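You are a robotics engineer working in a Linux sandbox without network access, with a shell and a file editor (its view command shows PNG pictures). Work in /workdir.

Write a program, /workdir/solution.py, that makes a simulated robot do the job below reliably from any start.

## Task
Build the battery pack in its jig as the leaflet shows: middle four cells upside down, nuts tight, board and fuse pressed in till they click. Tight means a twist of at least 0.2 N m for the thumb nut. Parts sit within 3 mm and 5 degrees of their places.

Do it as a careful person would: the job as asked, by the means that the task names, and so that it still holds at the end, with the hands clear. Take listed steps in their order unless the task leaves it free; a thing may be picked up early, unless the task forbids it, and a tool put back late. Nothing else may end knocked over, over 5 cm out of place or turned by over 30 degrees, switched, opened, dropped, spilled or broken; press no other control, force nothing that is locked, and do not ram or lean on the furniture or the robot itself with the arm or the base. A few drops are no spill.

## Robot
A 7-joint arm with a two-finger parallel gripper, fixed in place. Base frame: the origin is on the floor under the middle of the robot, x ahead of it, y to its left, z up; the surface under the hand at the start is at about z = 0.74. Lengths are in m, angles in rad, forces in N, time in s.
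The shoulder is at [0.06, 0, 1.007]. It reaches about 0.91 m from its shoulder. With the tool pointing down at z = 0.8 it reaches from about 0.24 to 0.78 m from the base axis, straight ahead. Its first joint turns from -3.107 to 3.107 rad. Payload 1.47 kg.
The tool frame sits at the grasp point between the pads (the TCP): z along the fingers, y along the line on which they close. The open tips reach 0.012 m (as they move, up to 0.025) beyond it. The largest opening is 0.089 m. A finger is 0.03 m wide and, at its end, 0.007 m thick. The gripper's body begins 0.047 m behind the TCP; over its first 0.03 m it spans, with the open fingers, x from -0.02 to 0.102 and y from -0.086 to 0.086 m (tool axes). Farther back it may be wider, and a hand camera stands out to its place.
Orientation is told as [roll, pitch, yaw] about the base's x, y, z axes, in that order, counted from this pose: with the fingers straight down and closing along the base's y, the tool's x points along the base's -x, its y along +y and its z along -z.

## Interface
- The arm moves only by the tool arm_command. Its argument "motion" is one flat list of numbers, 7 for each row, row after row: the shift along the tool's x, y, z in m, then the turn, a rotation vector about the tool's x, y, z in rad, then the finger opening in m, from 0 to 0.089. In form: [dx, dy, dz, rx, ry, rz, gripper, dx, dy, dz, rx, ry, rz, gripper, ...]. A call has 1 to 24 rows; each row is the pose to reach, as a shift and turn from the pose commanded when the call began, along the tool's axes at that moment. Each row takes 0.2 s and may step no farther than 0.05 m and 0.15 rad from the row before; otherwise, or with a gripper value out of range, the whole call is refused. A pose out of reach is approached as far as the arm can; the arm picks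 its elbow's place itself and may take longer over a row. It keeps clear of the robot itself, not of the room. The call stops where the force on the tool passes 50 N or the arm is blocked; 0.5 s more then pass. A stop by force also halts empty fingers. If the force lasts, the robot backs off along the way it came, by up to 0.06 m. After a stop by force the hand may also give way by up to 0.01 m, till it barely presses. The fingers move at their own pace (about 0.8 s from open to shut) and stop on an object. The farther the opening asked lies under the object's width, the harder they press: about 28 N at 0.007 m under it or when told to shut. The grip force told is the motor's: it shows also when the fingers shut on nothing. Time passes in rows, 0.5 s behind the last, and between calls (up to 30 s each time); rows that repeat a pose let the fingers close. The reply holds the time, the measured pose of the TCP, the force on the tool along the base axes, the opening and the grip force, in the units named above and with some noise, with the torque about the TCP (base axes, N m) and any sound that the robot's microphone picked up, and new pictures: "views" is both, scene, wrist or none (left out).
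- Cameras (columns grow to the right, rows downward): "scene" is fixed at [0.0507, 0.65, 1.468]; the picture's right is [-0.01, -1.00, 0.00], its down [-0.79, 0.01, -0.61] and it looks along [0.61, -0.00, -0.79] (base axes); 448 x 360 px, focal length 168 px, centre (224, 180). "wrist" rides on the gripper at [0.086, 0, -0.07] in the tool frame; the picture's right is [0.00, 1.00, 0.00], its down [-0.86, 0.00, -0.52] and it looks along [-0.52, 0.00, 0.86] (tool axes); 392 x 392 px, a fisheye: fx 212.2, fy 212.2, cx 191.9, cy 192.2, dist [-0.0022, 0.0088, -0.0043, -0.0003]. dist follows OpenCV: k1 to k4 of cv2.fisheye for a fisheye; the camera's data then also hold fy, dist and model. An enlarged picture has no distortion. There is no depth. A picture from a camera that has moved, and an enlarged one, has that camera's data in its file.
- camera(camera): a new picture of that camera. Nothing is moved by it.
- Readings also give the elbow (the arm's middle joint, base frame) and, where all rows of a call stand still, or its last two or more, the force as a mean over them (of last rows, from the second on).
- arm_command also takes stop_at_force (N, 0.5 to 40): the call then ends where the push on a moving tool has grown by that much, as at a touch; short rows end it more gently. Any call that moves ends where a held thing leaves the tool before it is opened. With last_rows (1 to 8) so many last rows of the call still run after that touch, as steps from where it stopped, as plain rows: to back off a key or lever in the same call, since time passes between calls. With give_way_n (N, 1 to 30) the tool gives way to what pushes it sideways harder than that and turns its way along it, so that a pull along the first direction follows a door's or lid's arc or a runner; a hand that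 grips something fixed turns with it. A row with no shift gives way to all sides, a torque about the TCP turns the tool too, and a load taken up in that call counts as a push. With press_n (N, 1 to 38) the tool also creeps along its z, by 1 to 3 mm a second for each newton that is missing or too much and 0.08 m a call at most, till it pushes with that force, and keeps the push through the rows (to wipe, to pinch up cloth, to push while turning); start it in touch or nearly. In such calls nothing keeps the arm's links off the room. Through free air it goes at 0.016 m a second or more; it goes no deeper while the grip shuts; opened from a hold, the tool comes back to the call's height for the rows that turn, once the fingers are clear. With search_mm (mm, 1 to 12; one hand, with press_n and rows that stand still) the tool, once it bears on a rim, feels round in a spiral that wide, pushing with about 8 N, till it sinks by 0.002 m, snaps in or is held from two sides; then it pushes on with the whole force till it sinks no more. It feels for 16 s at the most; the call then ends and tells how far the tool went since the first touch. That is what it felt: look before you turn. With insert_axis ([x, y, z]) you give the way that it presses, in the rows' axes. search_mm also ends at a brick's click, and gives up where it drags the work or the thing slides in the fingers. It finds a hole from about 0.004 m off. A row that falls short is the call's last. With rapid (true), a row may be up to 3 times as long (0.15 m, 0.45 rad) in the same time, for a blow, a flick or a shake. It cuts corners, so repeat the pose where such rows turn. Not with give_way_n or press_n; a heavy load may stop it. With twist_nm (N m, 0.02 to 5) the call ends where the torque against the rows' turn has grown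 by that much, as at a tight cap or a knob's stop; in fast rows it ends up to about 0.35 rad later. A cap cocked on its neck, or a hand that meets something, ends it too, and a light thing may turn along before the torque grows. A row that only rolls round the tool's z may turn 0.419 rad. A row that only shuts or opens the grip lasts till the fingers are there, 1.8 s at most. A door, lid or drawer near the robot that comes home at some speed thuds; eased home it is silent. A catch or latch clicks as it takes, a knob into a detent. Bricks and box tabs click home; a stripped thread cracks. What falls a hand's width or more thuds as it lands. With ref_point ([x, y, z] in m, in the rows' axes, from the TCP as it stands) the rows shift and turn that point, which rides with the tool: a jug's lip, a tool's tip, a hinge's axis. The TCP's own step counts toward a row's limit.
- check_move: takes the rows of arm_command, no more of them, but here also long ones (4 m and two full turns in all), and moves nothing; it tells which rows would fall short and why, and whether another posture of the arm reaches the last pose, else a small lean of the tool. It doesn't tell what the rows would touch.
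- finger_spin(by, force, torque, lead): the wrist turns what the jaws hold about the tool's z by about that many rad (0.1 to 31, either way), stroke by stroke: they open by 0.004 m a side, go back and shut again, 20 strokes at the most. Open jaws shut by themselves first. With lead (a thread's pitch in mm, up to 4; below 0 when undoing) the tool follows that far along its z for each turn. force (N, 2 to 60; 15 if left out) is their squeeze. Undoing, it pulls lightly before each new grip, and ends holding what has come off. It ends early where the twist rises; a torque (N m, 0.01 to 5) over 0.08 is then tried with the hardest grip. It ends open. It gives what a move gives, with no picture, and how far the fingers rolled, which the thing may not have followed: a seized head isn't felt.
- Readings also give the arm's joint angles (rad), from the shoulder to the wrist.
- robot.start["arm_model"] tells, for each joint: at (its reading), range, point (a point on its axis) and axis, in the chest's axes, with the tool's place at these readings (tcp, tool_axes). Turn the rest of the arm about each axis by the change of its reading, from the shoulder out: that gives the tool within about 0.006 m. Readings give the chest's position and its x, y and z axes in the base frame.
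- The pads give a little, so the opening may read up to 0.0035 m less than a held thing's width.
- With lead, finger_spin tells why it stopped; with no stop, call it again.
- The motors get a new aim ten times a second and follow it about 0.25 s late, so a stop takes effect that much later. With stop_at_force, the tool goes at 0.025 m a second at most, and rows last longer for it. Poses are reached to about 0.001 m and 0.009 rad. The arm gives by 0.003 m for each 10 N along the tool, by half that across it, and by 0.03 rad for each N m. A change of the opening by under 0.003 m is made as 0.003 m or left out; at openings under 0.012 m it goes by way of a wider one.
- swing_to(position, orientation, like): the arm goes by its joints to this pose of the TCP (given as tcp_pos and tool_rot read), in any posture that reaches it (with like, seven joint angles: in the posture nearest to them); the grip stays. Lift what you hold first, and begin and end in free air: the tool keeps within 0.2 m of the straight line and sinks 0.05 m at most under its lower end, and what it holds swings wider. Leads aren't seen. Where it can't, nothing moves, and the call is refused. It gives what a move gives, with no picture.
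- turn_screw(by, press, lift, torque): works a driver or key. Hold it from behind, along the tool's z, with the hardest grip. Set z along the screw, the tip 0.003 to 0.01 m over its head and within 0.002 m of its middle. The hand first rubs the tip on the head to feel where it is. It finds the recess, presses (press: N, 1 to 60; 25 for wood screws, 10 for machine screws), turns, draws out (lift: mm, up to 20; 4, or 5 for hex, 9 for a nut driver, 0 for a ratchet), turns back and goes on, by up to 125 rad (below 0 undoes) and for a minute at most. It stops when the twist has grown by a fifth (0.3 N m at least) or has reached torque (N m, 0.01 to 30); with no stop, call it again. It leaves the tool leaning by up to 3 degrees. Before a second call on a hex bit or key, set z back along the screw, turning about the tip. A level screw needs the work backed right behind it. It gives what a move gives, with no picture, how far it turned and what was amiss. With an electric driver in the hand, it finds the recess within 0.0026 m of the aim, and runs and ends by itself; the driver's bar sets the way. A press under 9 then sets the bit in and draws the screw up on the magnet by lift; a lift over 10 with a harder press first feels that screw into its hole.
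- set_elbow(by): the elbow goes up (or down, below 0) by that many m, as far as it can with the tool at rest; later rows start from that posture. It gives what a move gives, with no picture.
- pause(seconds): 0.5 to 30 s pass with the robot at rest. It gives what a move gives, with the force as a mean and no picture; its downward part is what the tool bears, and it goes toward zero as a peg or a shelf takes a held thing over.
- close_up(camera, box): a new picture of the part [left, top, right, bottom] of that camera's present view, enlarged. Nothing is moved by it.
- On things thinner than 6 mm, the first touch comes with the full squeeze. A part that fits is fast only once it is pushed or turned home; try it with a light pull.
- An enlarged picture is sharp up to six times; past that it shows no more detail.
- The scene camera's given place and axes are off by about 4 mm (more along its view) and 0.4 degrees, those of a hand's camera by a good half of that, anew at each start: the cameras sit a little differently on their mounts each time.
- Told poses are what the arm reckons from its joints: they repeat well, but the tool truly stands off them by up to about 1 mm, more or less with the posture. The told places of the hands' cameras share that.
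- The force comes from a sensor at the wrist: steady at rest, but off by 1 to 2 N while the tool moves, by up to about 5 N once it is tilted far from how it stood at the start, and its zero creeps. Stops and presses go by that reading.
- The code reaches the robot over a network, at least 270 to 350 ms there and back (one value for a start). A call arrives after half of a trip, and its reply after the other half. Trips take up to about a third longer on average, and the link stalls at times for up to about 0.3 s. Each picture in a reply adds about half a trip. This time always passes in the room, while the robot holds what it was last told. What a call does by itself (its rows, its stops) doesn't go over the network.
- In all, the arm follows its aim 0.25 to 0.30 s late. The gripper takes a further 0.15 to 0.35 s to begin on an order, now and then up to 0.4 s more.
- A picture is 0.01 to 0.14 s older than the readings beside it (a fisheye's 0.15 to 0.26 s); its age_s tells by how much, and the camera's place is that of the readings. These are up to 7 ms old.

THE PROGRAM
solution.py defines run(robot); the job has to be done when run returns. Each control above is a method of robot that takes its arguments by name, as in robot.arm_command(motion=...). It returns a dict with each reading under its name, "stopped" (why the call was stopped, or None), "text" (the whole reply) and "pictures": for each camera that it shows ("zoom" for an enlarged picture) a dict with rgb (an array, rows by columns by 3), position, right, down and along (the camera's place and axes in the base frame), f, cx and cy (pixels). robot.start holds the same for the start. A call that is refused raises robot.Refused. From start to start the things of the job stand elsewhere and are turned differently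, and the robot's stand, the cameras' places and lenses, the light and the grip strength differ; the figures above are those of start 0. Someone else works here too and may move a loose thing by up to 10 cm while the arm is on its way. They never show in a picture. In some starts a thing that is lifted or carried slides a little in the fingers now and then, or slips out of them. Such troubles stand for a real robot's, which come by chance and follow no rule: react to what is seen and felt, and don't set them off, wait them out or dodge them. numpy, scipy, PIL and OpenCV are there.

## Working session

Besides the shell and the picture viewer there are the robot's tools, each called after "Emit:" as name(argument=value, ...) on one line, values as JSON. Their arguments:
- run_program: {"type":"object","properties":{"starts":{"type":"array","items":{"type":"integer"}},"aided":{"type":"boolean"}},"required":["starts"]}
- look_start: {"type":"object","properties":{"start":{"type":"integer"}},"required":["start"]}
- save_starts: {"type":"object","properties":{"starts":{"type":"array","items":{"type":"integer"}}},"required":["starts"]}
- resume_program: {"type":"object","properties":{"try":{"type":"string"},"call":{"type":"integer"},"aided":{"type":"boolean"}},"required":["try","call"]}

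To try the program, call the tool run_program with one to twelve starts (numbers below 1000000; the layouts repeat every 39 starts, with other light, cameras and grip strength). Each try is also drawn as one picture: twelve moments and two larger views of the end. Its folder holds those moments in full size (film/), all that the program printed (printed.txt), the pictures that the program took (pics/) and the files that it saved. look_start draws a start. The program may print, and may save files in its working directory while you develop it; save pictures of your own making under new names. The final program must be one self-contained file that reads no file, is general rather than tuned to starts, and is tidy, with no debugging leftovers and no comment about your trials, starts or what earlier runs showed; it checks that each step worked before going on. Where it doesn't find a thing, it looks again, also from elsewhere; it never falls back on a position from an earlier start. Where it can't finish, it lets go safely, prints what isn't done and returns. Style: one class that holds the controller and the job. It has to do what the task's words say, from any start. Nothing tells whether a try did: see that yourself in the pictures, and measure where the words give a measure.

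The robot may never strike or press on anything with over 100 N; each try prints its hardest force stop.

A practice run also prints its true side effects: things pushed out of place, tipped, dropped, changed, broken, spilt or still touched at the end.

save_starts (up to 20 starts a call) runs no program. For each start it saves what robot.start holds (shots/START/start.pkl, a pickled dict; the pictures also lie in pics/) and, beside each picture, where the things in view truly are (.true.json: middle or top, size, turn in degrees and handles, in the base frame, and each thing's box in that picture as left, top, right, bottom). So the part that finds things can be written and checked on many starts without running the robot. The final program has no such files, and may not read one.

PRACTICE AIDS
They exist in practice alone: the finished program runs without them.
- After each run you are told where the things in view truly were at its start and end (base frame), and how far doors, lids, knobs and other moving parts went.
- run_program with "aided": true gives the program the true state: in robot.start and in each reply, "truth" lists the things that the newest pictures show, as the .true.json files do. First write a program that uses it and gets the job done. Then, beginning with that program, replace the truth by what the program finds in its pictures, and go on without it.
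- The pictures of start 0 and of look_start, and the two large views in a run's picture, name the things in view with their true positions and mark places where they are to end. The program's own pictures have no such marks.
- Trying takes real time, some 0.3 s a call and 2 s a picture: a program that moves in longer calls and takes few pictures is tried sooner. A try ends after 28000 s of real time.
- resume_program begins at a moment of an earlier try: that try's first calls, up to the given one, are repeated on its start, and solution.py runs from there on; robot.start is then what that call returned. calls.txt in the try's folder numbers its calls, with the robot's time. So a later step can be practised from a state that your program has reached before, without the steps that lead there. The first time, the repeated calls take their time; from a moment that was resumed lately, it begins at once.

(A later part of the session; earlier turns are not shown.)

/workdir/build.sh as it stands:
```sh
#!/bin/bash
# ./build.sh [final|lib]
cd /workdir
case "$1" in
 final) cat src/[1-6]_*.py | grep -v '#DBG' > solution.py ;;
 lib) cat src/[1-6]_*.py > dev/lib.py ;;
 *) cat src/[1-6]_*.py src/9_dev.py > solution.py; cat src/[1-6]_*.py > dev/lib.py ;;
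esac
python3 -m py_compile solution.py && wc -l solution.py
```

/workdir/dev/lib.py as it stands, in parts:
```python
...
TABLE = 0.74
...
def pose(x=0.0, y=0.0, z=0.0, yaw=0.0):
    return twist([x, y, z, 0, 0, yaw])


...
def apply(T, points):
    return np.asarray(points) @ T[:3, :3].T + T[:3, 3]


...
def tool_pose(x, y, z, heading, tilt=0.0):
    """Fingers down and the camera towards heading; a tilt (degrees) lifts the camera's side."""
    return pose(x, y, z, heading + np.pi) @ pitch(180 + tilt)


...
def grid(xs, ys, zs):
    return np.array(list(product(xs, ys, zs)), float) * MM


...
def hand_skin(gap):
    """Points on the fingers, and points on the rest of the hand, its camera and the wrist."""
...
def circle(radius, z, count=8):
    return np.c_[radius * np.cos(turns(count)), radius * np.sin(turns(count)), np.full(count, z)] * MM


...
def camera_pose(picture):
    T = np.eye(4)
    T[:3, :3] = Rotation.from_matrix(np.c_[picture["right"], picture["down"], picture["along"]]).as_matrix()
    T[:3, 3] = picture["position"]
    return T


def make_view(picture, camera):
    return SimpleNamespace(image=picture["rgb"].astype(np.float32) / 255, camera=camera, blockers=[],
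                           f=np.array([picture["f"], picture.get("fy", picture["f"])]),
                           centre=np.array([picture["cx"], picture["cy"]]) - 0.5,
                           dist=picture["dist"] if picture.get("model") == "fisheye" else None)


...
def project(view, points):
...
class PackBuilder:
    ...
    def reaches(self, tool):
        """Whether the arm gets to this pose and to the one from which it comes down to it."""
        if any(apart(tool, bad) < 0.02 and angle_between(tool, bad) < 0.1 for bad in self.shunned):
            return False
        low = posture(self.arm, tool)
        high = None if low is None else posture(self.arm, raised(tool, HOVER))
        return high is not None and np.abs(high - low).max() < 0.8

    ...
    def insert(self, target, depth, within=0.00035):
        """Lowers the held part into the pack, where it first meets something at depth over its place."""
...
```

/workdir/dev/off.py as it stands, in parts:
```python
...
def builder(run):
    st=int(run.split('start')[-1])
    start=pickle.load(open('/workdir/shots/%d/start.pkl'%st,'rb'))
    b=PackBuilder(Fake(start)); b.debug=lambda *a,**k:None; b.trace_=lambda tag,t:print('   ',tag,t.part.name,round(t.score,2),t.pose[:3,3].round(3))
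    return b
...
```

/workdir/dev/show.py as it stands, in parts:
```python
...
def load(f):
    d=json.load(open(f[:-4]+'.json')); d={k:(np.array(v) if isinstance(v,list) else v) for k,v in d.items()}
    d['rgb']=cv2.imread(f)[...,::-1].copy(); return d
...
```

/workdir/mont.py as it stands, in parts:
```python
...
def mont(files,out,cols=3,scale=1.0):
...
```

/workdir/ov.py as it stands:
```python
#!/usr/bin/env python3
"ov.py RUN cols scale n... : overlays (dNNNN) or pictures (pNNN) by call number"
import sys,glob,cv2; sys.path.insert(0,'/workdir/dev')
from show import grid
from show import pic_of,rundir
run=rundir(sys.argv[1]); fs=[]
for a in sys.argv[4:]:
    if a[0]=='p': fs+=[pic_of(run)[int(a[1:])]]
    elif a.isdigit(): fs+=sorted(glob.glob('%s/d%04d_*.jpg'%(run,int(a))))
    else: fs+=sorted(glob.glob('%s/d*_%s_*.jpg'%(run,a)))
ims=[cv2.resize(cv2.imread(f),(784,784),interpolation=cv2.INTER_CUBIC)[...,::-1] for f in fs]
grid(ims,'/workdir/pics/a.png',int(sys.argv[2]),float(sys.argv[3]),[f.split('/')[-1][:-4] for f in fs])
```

```bash
cd /workdir; tail -40 runs/013_start0/printed.txt; tail -30 runs/013_start0/log.txt | cut -c1-420
```

```text
== step 14 long strip call 379 t 0
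   insert long copper strip drop 0.0 short 0.0006
  [399] sits long copper strip share 1.00 change [-0.5  0.6 -0.3] [ 0.   0.  -0.1] at [0.3774 0.4006 0.8338] | vs long copper  [-0.6 -0.4 -0.2] tilt 0
== step 15 short strip call 399 t 731.7
   insert short copper strip drop 0.0 short 0.0004
  [419] sits short copper strip share 0.74 change [-0.3  0.3  0.2] [-0.  -0.  -0.1] at [0.4306 0.3473 0.8343] | vs short copper [ 0.6 -0.7  0.3] tilt 4
== step 16 lid call 419 t 765.6
   insert clamp lid drop 0.003 short 0.0009
  [438] sits clamp lid share 1.00 change [ 0.   0.7 -0.1] [-0.  -0.   0.1] at [0.3956 0.3831 0.8286] | vs clamp lid [-0.4  0.1 -0.4] tilt 0
== step 19 circuit board call 438 t 794.8
   insert circuit board drop 0.0 short 0.0003
  [459] sits circuit board share 0.73 change [0.2 0.8 0.1] [-0.   0.   0.3] at [0.4046 0.3743 0.8406] | vs fused circui [-0.4  0.3 -1.4] tilt 0
   press 15 [0.398, 0.3813, 0.8756] [-0.6, -1.0, 1.5] ['chest axes: [[1.0, 0.0, 0.0], [0.0, 1.0, 0.0], [0.0, 0.0, 1.0]]', "stopped in row 6: the force on the tool changed by as much as was asked; the commanded pose now lies on the row's line, as far along as the tool got"]
   press 28 [0.3982, 0.382, 0.8754] [-1.1, -1.4, 3.0] ['chest axes: [[1.0, 0.0, 0.0001], [0.0, 1.0, 0.0001], [-0.0001, -0.0001, 1.0]]', "stopped in row 10: the force on the tool changed by as much as was asked; the commanded pose now lies on the row's line, as far along as the tool got"]
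  [465] arm_command [0.4002, 0.3842, 0.8744] F [-0.1, -0.4, 2.8] gap 0.0 {'stopped': 'stopped in row 12: the force on the tool changed by as much as was asked; t', 'heard': 'snap'}
   press 40 [0.4002, 0.3842, 0.8744] [-0.1, -0.4, 2.8] ['heard: snap', "stopped in row 12: the force on the tool changed by as much as was asked; the commanded pose now lies on the row's line, as far along as the tool got"]
  [467] sits circuit board share 0.83 change [0.8 0.8 0.2] [-0.  0. -0.] at [0.4052 0.3743 0.8408] | vs fused circui [ 0.2  0.3 -0.2] tilt 0
== step 20 fuse call 467 t 846.0
  [477] hold fuse share 0.81 change [-3.3 -0.   4.8] [-0.4 -7.9  0.1] at [0.451  0.147  0.8727] | vs flat fuse [-5.  -1.  -5.3] tilt 87
  REFUSED 497 swing_to it found no way there; nothing moved
   insert fuse drop 0.0 short 0.0059
  [505] arm_command [0.4317, 0.3471, 0.8697] F [2.6, -9.0, 9.5] gap 0.0191 {'the tool went since the first touch': [0.0, 0.0009, -0.003]}
   searched 0.0028
  [510] sits fuse share 0.12 change [0.3 0.3 0. ] [-0.  0.  0.] at [0.415  0.3636 0.849 ] | vs fused circui [ 11.  -10.4   8. ] tilt 0
   press 15 [0.4159, 0.3636, 0.8703] [-0.2, -0.7, 1.8] ['chest axes: [[1.0, 0.0, 0.0], [0.0, 1.0, 0.0], [0.0, 0.0, 1.0]]', "stopped in row 7: the force on the tool changed by as much as was asked; the commanded pose now lies on the row's line, as far along as the tool got"]
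   press 28 [0.4158, 0.3638, 0.8703] [-0.9, -0.9, 2.2] ['chest axes: [[1.0, 0.0, 0.0], [0.0, 1.0, 0.0], [0.0, 0.0, 1.0]]', "stopped in row 10: the force on the tool changed by as much as was asked; the commanded pose now lies on the row's line, as far along as the tool got"]
   press 40 [0.416, 0.3639, 0.8702] [-1.3, -1.9, 4.5] ['chest axes: [[1.0, 0.0, 0.0001], [0.0, 1.0, 0.0001], [-0.0001, -0.0001, 1.0]]', "stopped in row 13: the force on the tool changed by as much as was asked; the commanded pose now lies on the row's line, as far along as the tool got"]
489 arm_command {'rows': 3, 'last': [-0.0628, -0.0, 0.037, -0.0, -0.0, 0.0, 0.05]} -> {'t': 885.0, 'tcp_pos': [0.5923, 0.2666, 0.8262], 'tool_rot': [0.002, 1.037, -2.096], 'contact_force': [-0.2, -0.9, 1.0], 'finger_gap': 0.0503, 'gripper_force': 0.1, 'joint angles': [0.264, 0.442, 0.059, 2.121, 1.993, 0.66, -2.539]}
490 camera {'camera': 'wrist'} -> {'taken': ''}
491 close_up {'camera': 'wrist', 'box': [156, 219, 221, 285]} -> {'5.35 times; it has an f, cx and cy of its own': ''}
492 arm_command {'rows': 5, 'last': [-0.023, -0.0008, 0.02, -0.0183, -0.0, 0.0108, 0.032]} -> {'t': 888.9, 'tcp_pos': [0.5946, 0.2719, 0.7964], 'tool_rot': [0.004, 1.038, -2.114], 'contact_force': [-0.4, -0.9, 1.0], 'finger_gap': 0.0324, 'gripper_force': 0.1, 'joint angles': [0.276, 0.524, 0.056, 2.086, 2.08, 0.668, -2.621]}
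493 arm_command {'stop_at_force': 6, 'rows': 10, 'last': [-0.0258, 0.0, 0.0152, -0.0, -0.0, -0.0, 0.032]} -> {'t': 891.9, 'tcp_pos': [0.5943, 0.2719, 0.766], 'tool_rot': [0.002, 1.036, -2.114], 'contact_force': [-0.2, -0.8, 1.0], 'finger_gap': 0.0324, 'gripper_force': 0.0, 'joint angles': [0.278, 0.602, 0.047, 2.061, 2.126, 0.698, -2.69]}
494 arm_command {'rows': 1, 'last': [0.0, 0.0, -0.0, -0.0, -0.0, -0.0, 0.011]} -> {'t': 894.5, 'tcp_pos': [0.5942, 0.272, 0.7661], 'tool_rot': [0.002, 1.036, -2.114], 'contact_force': [-0.3, -0.7, 1.2], 'mean force': [-0.34, -0.8, 1.19], 'finger_gap': 0.0191, 'gripper_force': 27.8, 'joint angles': [0.278, 0.602, 0.047, 2.061, 2.126, 0.698, -2.69]}
495 arm_command {'rows': 4, 'last': [0.0215, -0.0, -0.0127, -0.0, -0.0, -0.0, 0.011]} -> {'t': 896.2, 'tcp_pos': [0.5946, 0.2717, 0.791], 'tool_rot': [0.002, 1.036, -2.114], 'contact_force': [-0.4, -0.5, 0.9], 'finger_gap': 0.0191, 'gripper_force': 27.6, 'joint angles': [0.279, 0.538, 0.052, 2.082, 2.087, 0.674, -2.632]}
496 arm_command {'rows': 4, 'last': [0.095, -0.0, -0.056, -0.0, -0.0, -0.0, 0.011]} -> {'t': 897.9, 'tcp_pos': [0.5945, 0.272, 0.9018], 'tool_rot': [0.002, 1.036, -2.114], 'contact_force': [-0.3, -0.4, 0.8], 'finger_gap': 0.0191, 'gripper_force': 27.4, 'joint angles': [0.284, 0.271, 0.068, 2.142, 1.855, 0.583, -2.314]}
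497 close_up {'camera': 'wrist', 'box': [156, 208, 222, 273]} -> {'5.59 times; it has an f, cx and cy of its own': ''}
498 swing_to {'position': [0.489, 0.293, 0.924], 'orientation': [-0.875, 0.139, -2.982], 'like': [0.291, 0.13, 0.032, 2.202, 1.168, 0.935, -0.707]} -> {'t': 902.0, 'tcp_pos': [0.4897, 0.2929, 0.9245], 'tool_rot': [-0.873, 0.136, -2.983], 'contact_force': [-0.2, -0.5, 1.0], 'finger_gap': 0.0191, 'gripper_force': 27.8, 'joint angles': [0.293, 0.131, 0.03, 2.201, 1.164, 0.935, -0.702]}
499 swing_to {'position': [0.431, 0.347, 0.904], 'orientation': [-0.014, -0.504, 2.357], 'like': [0.521, 0.265, 0.036, 1.933, 0.544, 1.117, 1.058]} -> {'t': 905.2, 'tcp_pos': [0.4321, 0.3461, 0.9036], 'tool_rot': [-0.016, -0.506, 2.36], 'contact_force': [0.1, -0.6, 1.0], 'finger_gap': 0.0191, 'gripper_force': 28.2, 'joint angles': [0.504, 0.267, 0.052, 1.934, 0.543, 1.115, 1.056]}
500 arm_command {'rows': 1, 'last': [0.0114, 0.0003, 0.0207, -0.0, -0.0, -0.0, 0.011]} -> {'t': 906.3, 'tcp_pos': [0.4318, 0.3465, 0.881], 'tool_rot': [-0.019, -0.506, 2.361], 'contact_force': [-0.1, -1.1, 1.2], 'finger_gap': 0.0191, 'gripper_force': 27.5, 'joint angles': [0.504, 0.3, 0.058, 1.957, 0.555, 1.063, 1.026]}
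501 close_up {'camera': 'wrist', 'box': [156, 210, 222, 275]} -> {'5.57 times; it has an f, cx and cy of its own': ''}
502 arm_command {'rows': 1, 'last': [0.0, -0.0, 0.0, 0.0002, -0.0, -0.0002, 0.011]} -> {'t': 908.1, 'tcp_pos': [0.4314, 0.3463, 0.8808], 'tool_rot': [-0.018, -0.506, 2.361], 'contact_force': [-0.4, -0.9, 1.0], 'finger_gap': 0.0191, 'gripper_force': 27.5, 'joint angles': [0.506, 0.298, 0.056, 1.958, 0.555, 1.063, 1.026]}
503 arm_command {'rows': 4, 'last': [-0.0, 0.0, 0.0, -0.0, 0.0, 0.0, 0.011]} -> {'t': 909.9, 'tcp_pos': [0.4311, 0.3464, 0.8808], 'tool_rot': [-0.019, -0.505, 2.358], 'contact_force': [-0.2, -0.8, 1.1], 'finger_gap': 0.0191, 'gripper_force': 27.8, 'joint angles': [0.506, 0.297, 0.058, 1.962, 0.557, 1.058, 1.03]}
504 arm_command {'stop_at_force': 6, 'rows': 5, 'last': [0.0065, 0.0002, 0.0118, 0.0, -0.0, 0.0, 0.011]} -> {'stopped': "stopped in row 5: the force on the tool changed by as much as was asked; the commanded pose now lies on the row's line, as far along as the tool got", 't': 911.9, 'tcp_pos': [0.4313, 0.346, 0.8731], 'tool_rot': [-0.018, -0.504, 2.358], 'contact_force': [-0.3, -1.2, 1.8], 'finger_gap': 0.0191, 'grip
505 arm_command {'press_n': 8, 'search_mm': 4, 'insert_axis': [0.48293202409169633, 0.015760990069940195, 0.8755159914580156], 'rows': 5, 'last': [-0.0, 0.0, 0.0, -0.0, 0.0, 0.0, 0.011]} -> {'t': 929.4, 'tcp_pos': [0.4317, 0.3471, 0.8697], 'tool_rot': [-0.017, -0.515, 2.354], 'contact_force': [2.6, -9.0, 9.5], 'mean force': [0.64, -2.04, 8.74], 'finger_gap': 0.0191, 'gripper_force': 28.1, 'joint angles': [0.494, 0.31
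506 arm_command {'rows': 1, 'last': [-0.0, 0.0, 0.0, -0.0, -0.0, 0.0, 0.025]} -> {'t': 932.3, 'tcp_pos': [0.4316, 0.347, 0.8712], 'tool_rot': [-0.015, -0.517, 2.354], 'contact_force': [-0.2, -0.5, 1.3], 'mean force': [-0.5, -0.61, 1.5], 'finger_gap': 0.025, 'gripper_force': 0.0, 'joint angles': [0.492, 0.318, 0.07, 1.963, 0.569, 1.045, 1.014]}
507 arm_command {'rows': 3, 'last': [-0.0099, -0.0003, -0.0174, -0.0, -0.0, 0.0, 0.025]} -> {'t': 933.8, 'tcp_pos': [0.4266, 0.3533, 0.8856], 'tool_rot': [-0.017, -0.517, 2.354], 'contact_force': [-0.4, -0.7, 0.9], 'finger_gap': 0.025, 'gripper_force': 0.0, 'joint angles': [0.501, 0.291, 0.075, 1.958, 0.564, 1.065, 1.044]}
508 arm_command {'rows': 1, 'last': [0.0049, 0.0006, -0.0075, 0.0, 0.002, -0.0, 0.025]} -> {'t': 934.9, 'tcp_pos': [0.4313, 0.3467, 0.8898], 'tool_rot': [-0.015, -0.517, 2.354], 'contact_force': [0.0, -1.1, 1.3], 'finger_gap': 0.025, 'gripper_force': 0.1, 'joint angles': [0.489, 0.288, 0.068, 1.95, 0.559, 1.086, 1.037]}
509 arm_command {'rows': 2, 'last': [-0.0197, -0.0006, -0.0348, 0.0, -0.0, -0.0, 0.05]} -> {'t': 936.9, 'tcp_pos': [0.4315, 0.3468, 0.9289], 'tool_rot': [-0.015, -0.517, 2.354], 'contact_force': [-0.4, -0.6, 1.1], 'finger_gap': 0.0499, 'gripper_force': 0.1, 'joint angles': [0.485, 0.236, 0.066, 1.904, 0.536, 1.171, 1.086]}
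510 close_up {'camera': 'wrist', 'box': [159, 132, 224, 197]} -> {'5.82 times; it has an f, cx and cy of its own': ''}
511 arm_command {'rows': 1, 'last': [0.0, 0.0, 0.0, 0.0, -0.0, -0.0, 0.0]} -> {'t': 939.3, 'tcp_pos': [0.4315, 0.3468, 0.9289], 'tool_rot': [-0.015, -0.517, 2.354], 'contact_force': [-0.2, -0.5, 0.9], 'mean force': [-0.33, -0.55, 0.98], 'finger_gap': 0.0, 'gripper_force': 19.9, 'joint angles': [0.485, 0.236, 0.066, 1.904, 0.536, 1.171, 1.086]}
512 swing_to {'position': [0.415, 0.363, 0.903], 'orientation': [-0.0, -0.0, -2.356], 'like': [0.797, 0.193, 0.0, 1.995, -0.0, 0.954, 0.012]} -> {'t': 941.6, 'tcp_pos': [0.4142, 0.3631, 0.9018], 'tool_rot': [-0.001, 0.0, -2.351], 'contact_force': [-0.3, -0.8, 1.1], 'finger_gap': 0.0, 'gripper_force': 20.0, 'joint angles': [0.716, 0.192, 0.086, 2.0, -0.017, 0.949, 0.019]}
513 arm_command {'stop_at_force': 4, 'rows': 10, 'last': [0.0, 0.0, 0.03, -0.0, 0.0, 0.0, 0.0]} -> {'t': 944.5, 'tcp_pos': [0.4152, 0.3632, 0.8724], 'tool_rot': [-0.004, 0.002, -2.355], 'contact_force': [-0.2, -0.7, 1.1], 'finger_gap': 0.0, 'gripper_force': 20.1, 'joint angles': [0.714, 0.236, 0.086, 2.033, -0.023, 0.871, 0.026]}
514 arm_command {'stop_at_force': 15, 'rows': 12, 'last': [0.0, 0.0, 0.024, -0.0, 0.0, 0.0, 0.0]} -> {'stopped': "stopped in row 7: the force on the tool changed by as much as was asked; the commanded pose now lies on the row's line, as far along as the tool got", 't': 946.8, 'tcp_pos': [0.4159, 0.3636, 0.8703], 'tool_rot': [-0.002, 0.0, -2.356], 'contact_force': [-0.2, -0.7, 1.8], 'finger_gap': 0.0, 'gripper_force':
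515 arm_command {'stop_at_force': 28, 'rows': 13, 'last': [0.0, 0.0, 0.024, 0.0, 0.0, -0.0, 0.0]} -> {'stopped': "stopped in row 10: the force on the tool changed by as much as was asked; the commanded pose now lies on the row's line, as far along as the tool got", 't': 949.8, 'tcp_pos': [0.4158, 0.3638, 0.8703], 'tool_rot': [-0.004, 0.0, -2.355], 'contact_force': [-0.9, -0.9, 2.2], 'finger_gap': 0.0, 'gripper_force'
516 arm_command {'stop_at_force': 40, 'rows': 13, 'last': [0.0, 0.0001, 0.024, -0.0, 0.0, -0.0, 0.0]} -> {'stopped': "stopped in row 13: the force on the tool changed by as much as was asked; the commanded pose now lies on the row's line, as far along as the tool got", 't': 953.5, 'tcp_pos': [0.416, 0.3639, 0.8702], 'tool_rot': [-0.002, -0.002, -2.354], 'contact_force': [-1.3, -1.9, 4.5], 'finger_gap': 0.0, 'gripper_
517 arm_command {'rows': 1, 'last': [-0.0001, -0.0001, -0.03, 0.0, 0.0, 0.0, 0.0]} -> {'t': 954.7, 'tcp_pos': [0.4146, 0.3633, 0.8993], 'tool_rot': [-0.004, 0.002, -2.354], 'contact_force': [-0.3, -0.5, 0.9], 'finger_gap': 0.0, 'gripper_force': 19.7, 'joint angles': [0.768, 0.195, 0.031, 2.004, -0.003, 0.941, 0.014]}
518 camera {'camera': 'wrist'} -> {'taken': ''}
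```

```bash
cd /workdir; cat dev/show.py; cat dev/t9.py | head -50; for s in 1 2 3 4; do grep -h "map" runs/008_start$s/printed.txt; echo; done
```

```text
import sys,pickle,cv2,numpy as np
def grid(ims,out,cols,scale=1.0,labels=None):
    ims=[cv2.resize(np.ascontiguousarray(i[...,::-1]) if i.ndim==3 else cv2.cvtColor(i,cv2.COLOR_GRAY2BGR),None,fx=scale,fy=scale,interpolation=cv2.INTER_CUBIC if scale>1 else cv2.INTER_AREA) for i in ims]
    H=max(i.shape[0] for i in ims);W=max(i.shape[1] for i in ims)
    M=np.zeros(((len(ims)+cols-1)//cols*H,cols*W,3),np.uint8)
    for k,i in enumerate(ims):
        if labels: cv2.putText(i,str(labels[k]),(3,14),0,0.5,(255,0,255),1)
        M[k//cols*H:k//cols*H+i.shape[0],k%cols*W:k%cols*W+i.shape[1]]=i
    cv2.imwrite(out,M)
if __name__=='__main__':
    L=pickle.load(open(sys.argv[1]+'/log.pkl','rb'))
    sel=sys.argv[4:]
    idx=[i for i,e in enumerate(L) if e['tag'] in sel or str(i) in sel or sel==['all']]
    grid([L[i]['pic']['rgb'] for i in idx],'/workdir/pics/a.png',int(sys.argv[2]),float(sys.argv[3]),[f"{i} {L[i]['tag']}" for i in idx])
import json,glob
def load(f):
    d=json.load(open(f[:-4]+'.json')); d={k:(np.array(v) if isinstance(v,list) else v) for k,v in d.items()}
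    d['rgb']=cv2.imread(f)[...,::-1].copy(); return d
def loadrun(run): return [load(f) for f in sorted(glob.glob(run+'/pics/*.png'))]

def pic_of(run):
    "call number -> picture file"
    fs=sorted([f for f in glob.glob(run+'/pics/*.png') if 'scene' not in f],key=lambda f:int(f.split('/')[-1].split('_')[0]))
    ns=[int(l.split()[0]) for l in open(run+'/log.txt') if l[0]!='#' and l.split()[1] in('camera','close_up') and "'scene'" not in l]
    d=dict(zip(ns[::-1],fs[::-1])); d.setdefault(0,fs[0]); return d


def rundir(n):
    "8 or '8.1' -> run folder"
    a=str(n).split('.')
    return sorted(glob.glob('/workdir/runs/%03d_start%s'%(int(a[0]),a[1] if len(a)>1 else '*')))[0]
from off import *
F={e['n']:e for e in fits(13)}
def ortho(view,T,x0,x1,y0,y1,z,s=25,axes='xy'):
    u,v=np.meshgrid(np.arange(x0,x1,1/s),np.arange(y0,y1,1/s),indexing='ij')
    P=np.stack([u,v,np.full_like(u,z)],-1) if axes=='xy' else np.stack([np.full_like(u,z),v,u],-1)
    im=cv2.remap(view.image,project(view,apply(T,P*MM)).astype(np.float32),None,cv2.INTER_CUBIC).clip(0,1)
    im=(im**0.6*255).astype(np.uint8)
    for k in range(int(np.ceil(x0)),int(x1)):
        r=int((k-x0)*s); cv2.line(im,(0,r),(14 if k%5 else 30,r),(255,0,255)); 
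        if k%5==0: cv2.putText(im,str(k),(32,r+4),0,0.45,(255,0,255))
    for k in range(int(np.ceil(y0)),int(y1)):
        c=int((k-y0)*s); cv2.line(im,(c,0),(c,14 if k%5 else 30),(255,0,255))
        if k%5==0: cv2.putText(im,str(k),(c-6,44),0,0.45,(255,0,255))
    return im
ims=[]
view,t=fitview(13,F[467]); T,sh=fit([view],t,F[467]['T'],[.002,.002,.0002,.002,.002,.02],0.002); print(sh,untwist(inv(F[467]['before'])@T)*1000)
ims.append(ortho(view,T,5,24,-15,15,14.8))
v2,_=fitview(13,F[510]); T2,sh=fit([v2],t,T,[.002,.002,.0002,.002,.002,.02],0.002); print(sh,untwist(inv(T)@T2)*1000)
ims.append(ortho(v2,T,5,24,-15,15,14.8))
for n in (471,491):
    view,t=fitview(13,F[n]); print(apply(inv(F[n]['T']),view.camera[:3,3]))
    ims.append(ortho(view,F[n]['T'],-2,22,-15,15,-2.0,axes='zy'))
mont(ims,'/workdir/pics/a.png',2,1.0)
   map cell 1.0 [0.199 0.435 0.74 ] 0
   map upper cell holder 1.0 [0.525 0.013 0.74 ] -48
   map clamp lid 1.0 [0.584 0.17  0.758] 137
   map lid rest 1.0 [0.573 0.176 0.758] 137
   map long copper strip 1.0 [0.402 0.25  0.74 ] 110
   map short copper strip 1.0 [0.487 0.41  0.74 ] 11
   map thumb nut 1.0 [0.149 0.404 0.74 ] 0
   map thumb nut 1.0 [0.242 0.279 0.74 ] 0
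   map fuse 0.78 [0.658 0.38  0.742] 112
   map leaflet 1.0 [0.638 0.377 0.74 ] -53
   map tray 0.75 [0.207 0.487 0.74 ] 137
   map lying cell 1.0 [0.2   0.643 0.75 ] 123
   map fuse 0.78 [0.313 0.417 0.742] -15
   map fuse 1.0 [ 0.659 -0.003  0.742] -135
   map cell 1.0 [0.187 0.661 0.74 ] 0
   map circuit board 1.0 [0.839 0.136 0.74 ] 85

   map long copper strip 1.0 [0.259 0.299 0.74 ] 121
   map thumb nut 1.0 [0.102 0.488 0.74 ] 0
   map thumb nut 1.0 [0.198 0.416 0.74 ] 0
   map short copper strip 1.0 [0.399 0.485 0.74 ] 54
   map leaflet 1.0 [0.485 0.53  0.74 ] -40
   map tray 0.95 [0.175 0.576 0.74 ] 133
   map clamp lid 1.0 [0.535 0.175 0.758] -45
   map lid rest 1.0 [0.535 0.175 0.758] -45
   map lying cell 0.94 [0.233 0.715 0.75 ] 120
   map fuse 1.0 [0.539 0.273 0.742] -38
   map circuit board 1.0 [0.781 0.293 0.74 ] 65
   map lying cell 0.86 [0.221 0.477 0.772] 150
   map upper cell holder 1.0 [0.485 0.059 0.74 ] -30
   map fuse 0.89 [0.634 0.104 0.765] 165

   map lying cell 0.83 [0.137 0.594 0.772] 45
   map lying cell 0.8 [0.157 0.569 0.772] 20
   map thumb nut 1.0 [0.178 0.423 0.74 ] 0
   map thumb nut 1.0 [0.267 0.31  0.74 ] 0
   map tray 0.77 [0.225 0.579 0.74 ] 117
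   map long copper strip 1.0 [0.316 0.364 0.74 ] 128
   map clamp lid 1.0 [0.618 0.172 0.758] -53
   map lid rest 1.0 [0.622 0.17  0.758] -53
   map short copper strip 1.0 [0.641 0.287 0.74 ] 74
   map upper cell holder 1.0 [0.579 0.046 0.74 ] -58
   map circuit board 1.0 [0.743 0.214 0.74 ] 117
   map fuse 0.78 [0.778 0.397 0.742] 98
   map fuse 0.78 [0.724 0.525 0.742] -55
   map fuse 1.0 [0.864 0.14  0.742] -113
   map cell 1.0 [0.364 0.526 0.74 ] 0
   map leaflet 0.83 [0.645 0.445 0.74 ] -43

   map tray 0.95 [0.399 0.598 0.74 ] 129
   map long copper strip 1.0 [0.454 0.324 0.74 ] 70
   map thumb nut 1.0 [0.252 0.461 0.74 ] 0
   map thumb nut 1.0 [0.282 0.515 0.74 ] 0
   map fuse 0.83 [0.481 0.5   0.742] -75
   map short copper strip 1.0 [0.65  0.247 0.74 ] -10
   map leaflet 1.0 [0.65  0.407 0.74 ] -56
   map upper cell holder 1.0 [0.589 0.081 0.74 ] -43
   map clamp lid 1.0 [0.762 0.124 0.758] -36
   map lid rest 1.0 [0.762 0.124 0.758] -36
   map fuse 1.0 [ 0.717 -0.012  0.742] 110
   map circuit board 1.0 [0.897 0.192 0.74 ] -162
```

```bash
cd /workdir; cat > dev/scene_plan.py <<'E'
import sys; sys.path.insert(0,'/workdir/dev')
from off import *
sts=[int(a) for a in sys.argv[1:]]
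ims=[]
for st in sts:
    start=pickle.load(open('/workdir/shots/%d/start.pkl'%st,'rb'))
    pic=start['pictures']['scene']; view=make_view(pic,camera_pose(pic))
    s=0.0016
    xs=np.arange(1.0,-0.1,-s); ys=np.arange(0.95,-0.65,-s)
    x,y=np.meshgrid(xs,ys,indexing='ij')
    px=project(view,np.stack([x,y,np.full_like(x,0.745)],-1)).astype(np.float32)
    im=cv2.remap(pic['rgb'],px,None,cv2.INTER_CUBIC)
    for r in (0.71,0.8,0.86): cv2.circle(im,(int(0.95/s),int((1.0-0.06)/s)),int(r/s),(255,0,255),1)
    ims.append(im)
mont(ims,'/workdir/pics/a.png',2,0.9,[str(s) for s in sts])
E
python3 dev/scene_plan.py 3 4 5 15
```

```text
(no output)
```

View /workdir/pics/a.png

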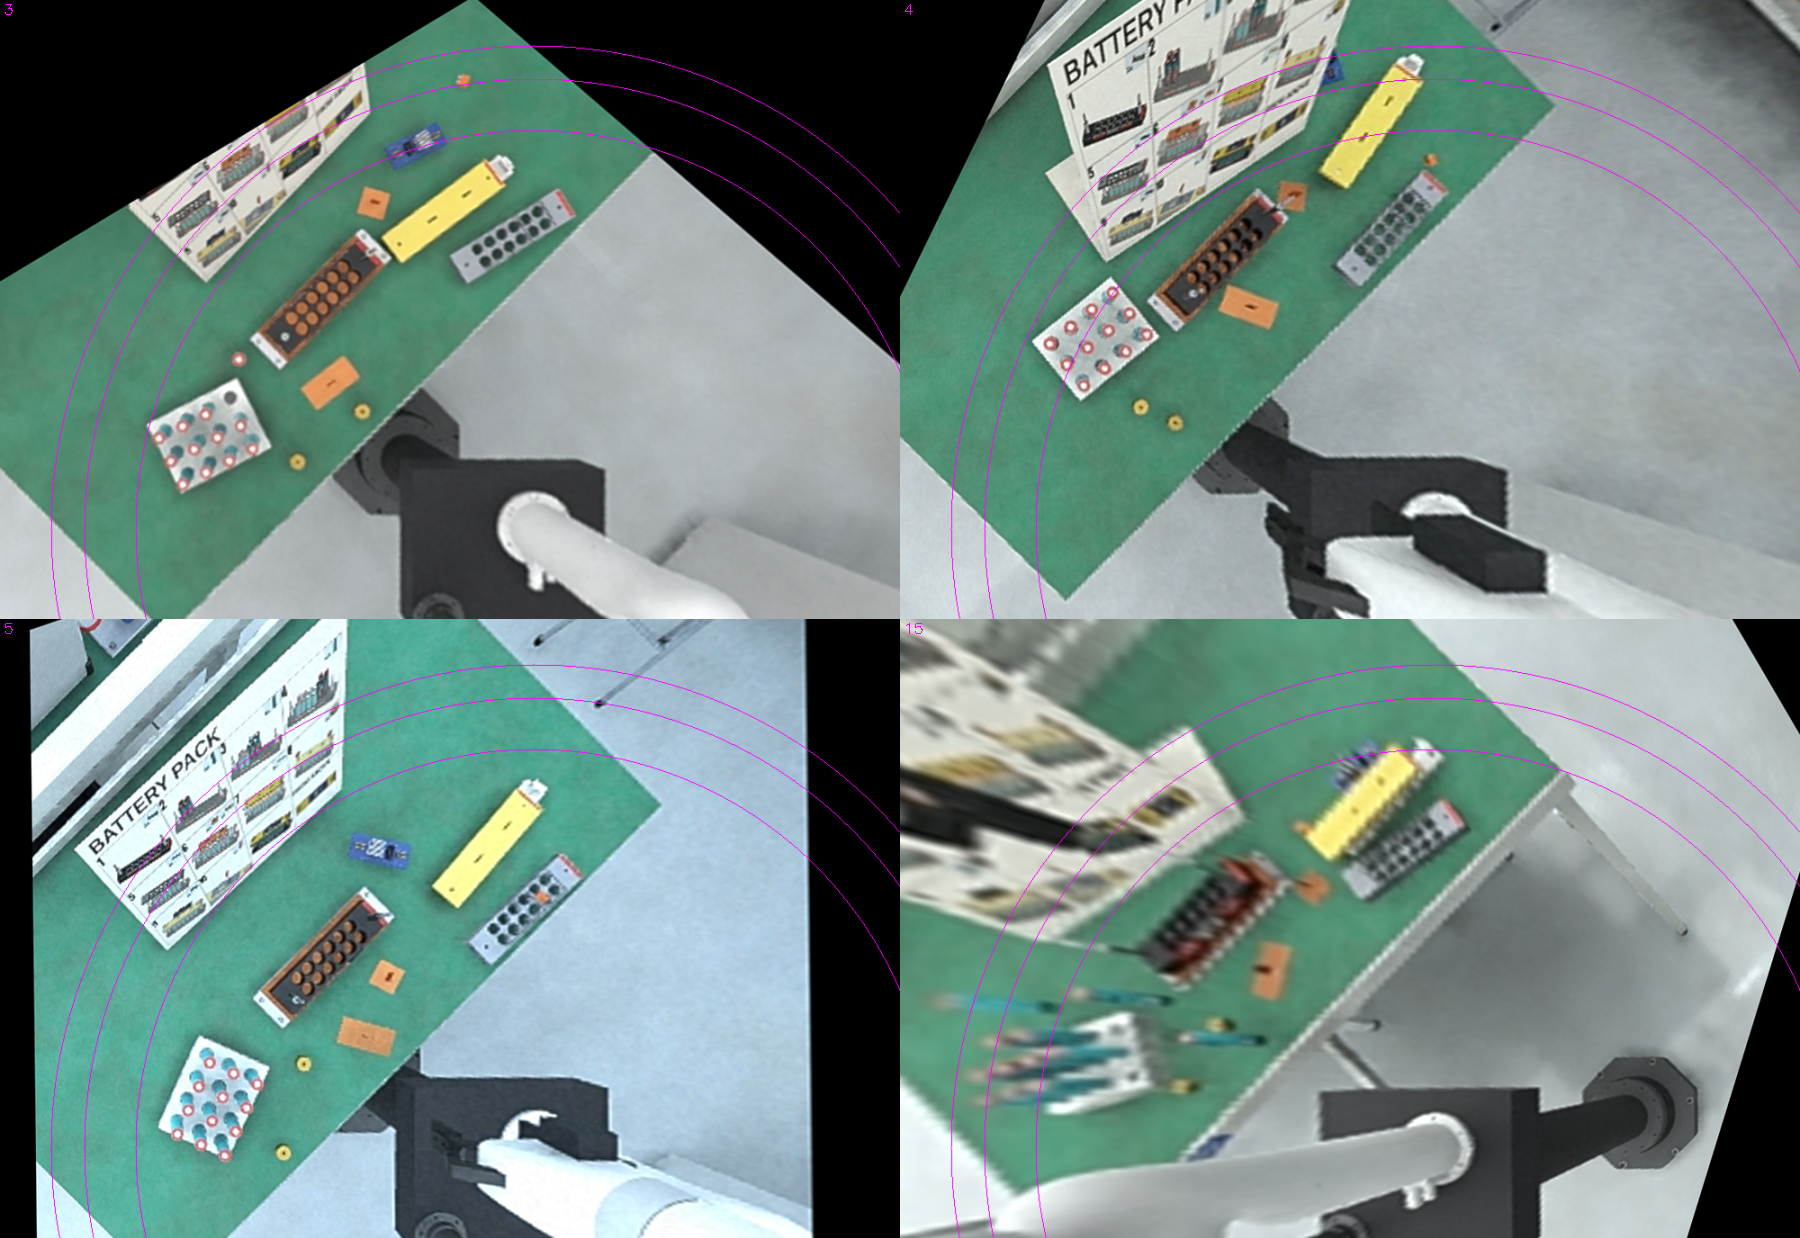

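```bash
cd /workdir; ./build.sh lib >/dev/null; cat > dev/reach.py <<'E'
import sys; sys.path.insert(0,'/workdir/dev')
from off import *
b=builder('x_start0'); sh=b.arm.points[0,:2]
print(b.arm.points, b.arm.tool[:3,3])
for tilt in (0,15,30,45,55,65,-30,-45):
    row=[]
    for off in (0,20,45,70,90):
        best=0
        for r in np.arange(0.66,0.96,0.005):
            az=0.3
            T=tool_pose(sh[0]+r*np.cos(az),sh[1]+r*np.sin(az),0,az+np.radians(off)+(np.pi if tilt<0 else 0),tilt)
            tips=apply(T,grid((-15,15),[0],[24.9])); low=tips[tips[:,2].argmin()] if tilt else tips.mean(0)
            T=pose(*(np.r_[T[:2,3],0.745]-low))@T
            if b.reaches(T): best=r
        row.append(round(best,3))
    print(tilt,row,'clear',round(apply(T,hand_skin(0.03)[1])[:,2].min()-TABLE,3))
E
python3 dev/reach.py
cat > dev/far.py <<'E'
import sys; sys.path.insert(0,'/workdir/dev')
from off import *
ims=[]
for st in range(20):
    start=pickle.load(open('/workdir/shots/%d/start.pkl'%st,'rb'))
    pic=start['pictures']['scene']; view=make_view(pic,camera_pose(pic))
    s=0.0016
    xs=np.arange(1.0,0.35,-s); ys=np.arange(0.45,-0.2,-s)
    if st in (11,19): ys=ys-0.4; xs=xs-0.1
    x,y=np.meshgrid(xs,ys,indexing='ij')
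    px=project(view,np.stack([x,y,np.full_like(x,0.745)],-1)).astype(np.float32)
    im=cv2.remap(pic['rgb'],px,None,cv2.INTER_CUBIC)
    for r in (0.71,0.8,0.86): cv2.circle(im,(int(ys[0]/s),int((xs[0]-0.06)/s)),int(r/s),(255,0,255),1)
    ims.append(im)
mont(ims,'/workdir/pics/a.png',5,0.95,[str(s) for s in range(20)])
E
python3 dev/far.py
```

```text
[[ 0.06  -0.     1.007]
 [ 0.06  -0.     1.007]
 [ 0.04  -0.092  1.285]
 [ 0.051 -0.043  1.302]
 [ 0.125  0.296  1.249]
 [ 0.125  0.296  1.249]
 [ 0.141  0.37   1.152]] [0.141 0.37  1.003]
0 [np.float64(0.715), np.float64(0.715), np.float64(0.715), np.float64(0.715), np.float64(0.715)] clear 0.045
15 [np.float64(0.77), np.float64(0.765), np.float64(0.75), np.float64(0.73), np.float64(0.71)] clear 0.043
30 [np.float64(0.825), np.float64(0.82), np.float64(0.795), np.float64(0.75), np.float64(0.705)] clear 0.038
45 [np.float64(0.865), np.float64(0.86), np.float64(0.82), np.float64(0.755), np.float64(0.69)] clear 0.031
55 [np.float64(0.88), np.float64(0.87), np.float64(0.83), np.float64(0.75), np.float64(0.675)] clear 0.026
65 [np.float64(0.88), np.float64(0.875), np.float64(0.835), np.float64(0.745), np.float64(0.66)] clear 0.017
-30 [0, np.float64(0.82), np.float64(0.795), np.float64(0.75), np.float64(0.705)] clear 0.03
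-45 [0, np.float64(0.86), np.float64(0.82), np.float64(0.755), np.float64(0.69)] clear -0.001
```

View /workdir/pics/a.png

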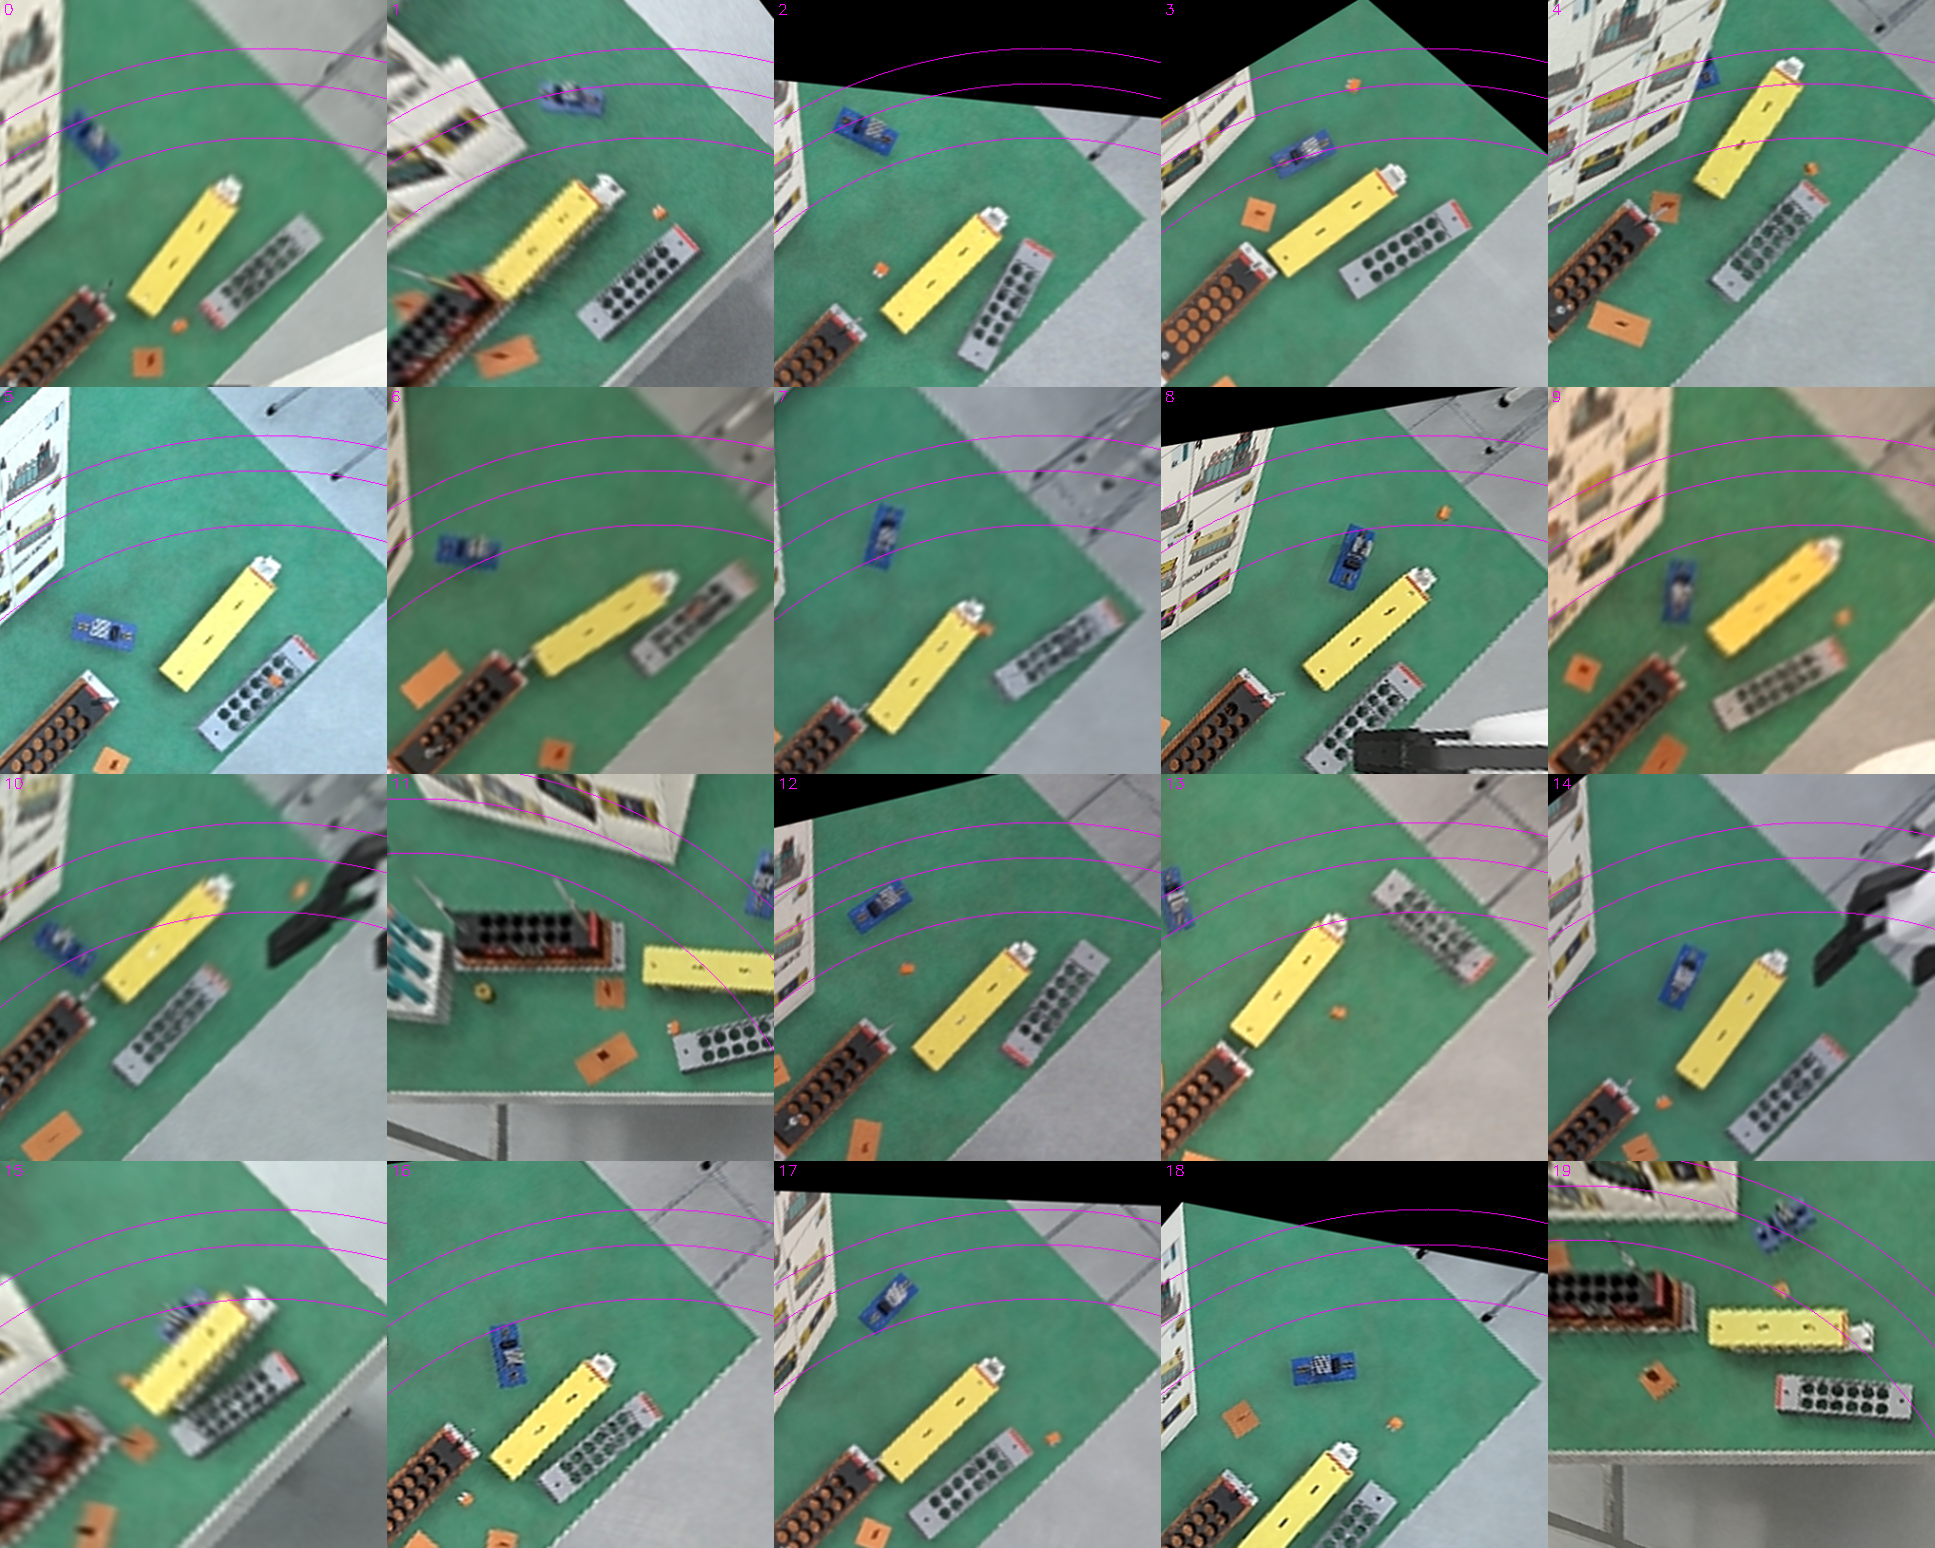

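```bash
cd /workdir; grep -n "fuse" runs/013_start0/fits.txt; ./ov.py 13 3 0.6 471 477 484 491 497 501 2>&1 | tail -1; ls runs/013_start0/d04[7-9]* runs/013_start0/d05*
```

```text
13:  [442] measure circuit board share 1.00 change [-0.4 -0.2  0. ] [ 0. -0. -0.] at [0.7658 0.2986 0.7494] | vs fused circui [-0.2  0.6  0.4] tilt 0
14:  [448] hold circuit board share 0.88 change [ 0.2  0.  -0.3] [-0.  0.  0.] at [0.7559 0.2947 0.8844] | vs fused circui [-1.1  0.7 -0.6] tilt 0
15:  [452] hold circuit board share 0.86 change [-0.  -0.  -0.1] [ 0. -0.  0.] at [0.4043 0.3731 0.8608] | vs fused circui [-0.7  0.1 -0.2] tilt 0
16:  [459] sits circuit board share 0.73 change [0.2 0.8 0.1] [-0.   0.   0.3] at [0.4046 0.3743 0.8406] | vs fused circui [-0.4  0.3 -1.4] tilt 0
17:  [467] sits circuit board share 0.83 change [0.8 0.8 0.2] [-0.  0. -0.] at [0.4052 0.3743 0.8408] | vs fused circui [ 0.2  0.3 -0.2] tilt 0
18:  [471] measure fuse share 1.00 change [-2.2 -0.3 -0. ] [ 0.  -0.   4.2] at [0.4554 0.148  0.7421] | vs flat fuse [-0.6  0.   0.1] tilt 87
19:  [477] hold fuse share 0.81 change [-3.3 -0.   4.8] [-0.4 -7.9  0.1] at [0.451  0.147  0.8727] | vs flat fuse [-5.  -1.  -5.3] tilt 87
20:  [482] hold fuse share 0.77 change [-1.2 -0.1  0.3] [0.  3.5 0. ] at [0.6006 0.2812 0.8014]
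21:  [491] measure fuse share 0.86 change [ 0.6 -0.1  0. ] [-0.   0.   1.3] at [0.6037 0.2872 0.7421] | vs flat fuse [-0.3  1.2  0.1] tilt 87
22:  [497] hold fuse share 0.79 change [-0.8  0.  -1.3] [-0.8  0.7  0.1] at [0.6031 0.2866 0.8776] | vs flat fuse [-0.9  0.6 -0.4] tilt 87
23:  [501] hold fuse share 0.72 change [-0.  0. -0.] [-0.  0.  0.] at [0.4143 0.3638 0.8636] | vs flat fuse [-0.7 -0.2 -0.4] tilt 2
24:  [510] sits fuse share 0.12 change [0.3 0.3 0. ] [-0.  0.  0.] at [0.415  0.3636 0.849 ] | vs fused circui [ 11.  -10.4   8. ] tilt 0
runs/013_start0/d0471_measure_0.jpg
runs/013_start0/d0477_hold_0.jpg
runs/013_start0/d0482_hold_0.jpg
runs/013_start0/d0491_measure_0.jpg
runs/013_start0/d0497_hold_0.jpg
runs/013_start0/d0501_hold_0.jpg
runs/013_start0/d0510_sits_0.jpg
```

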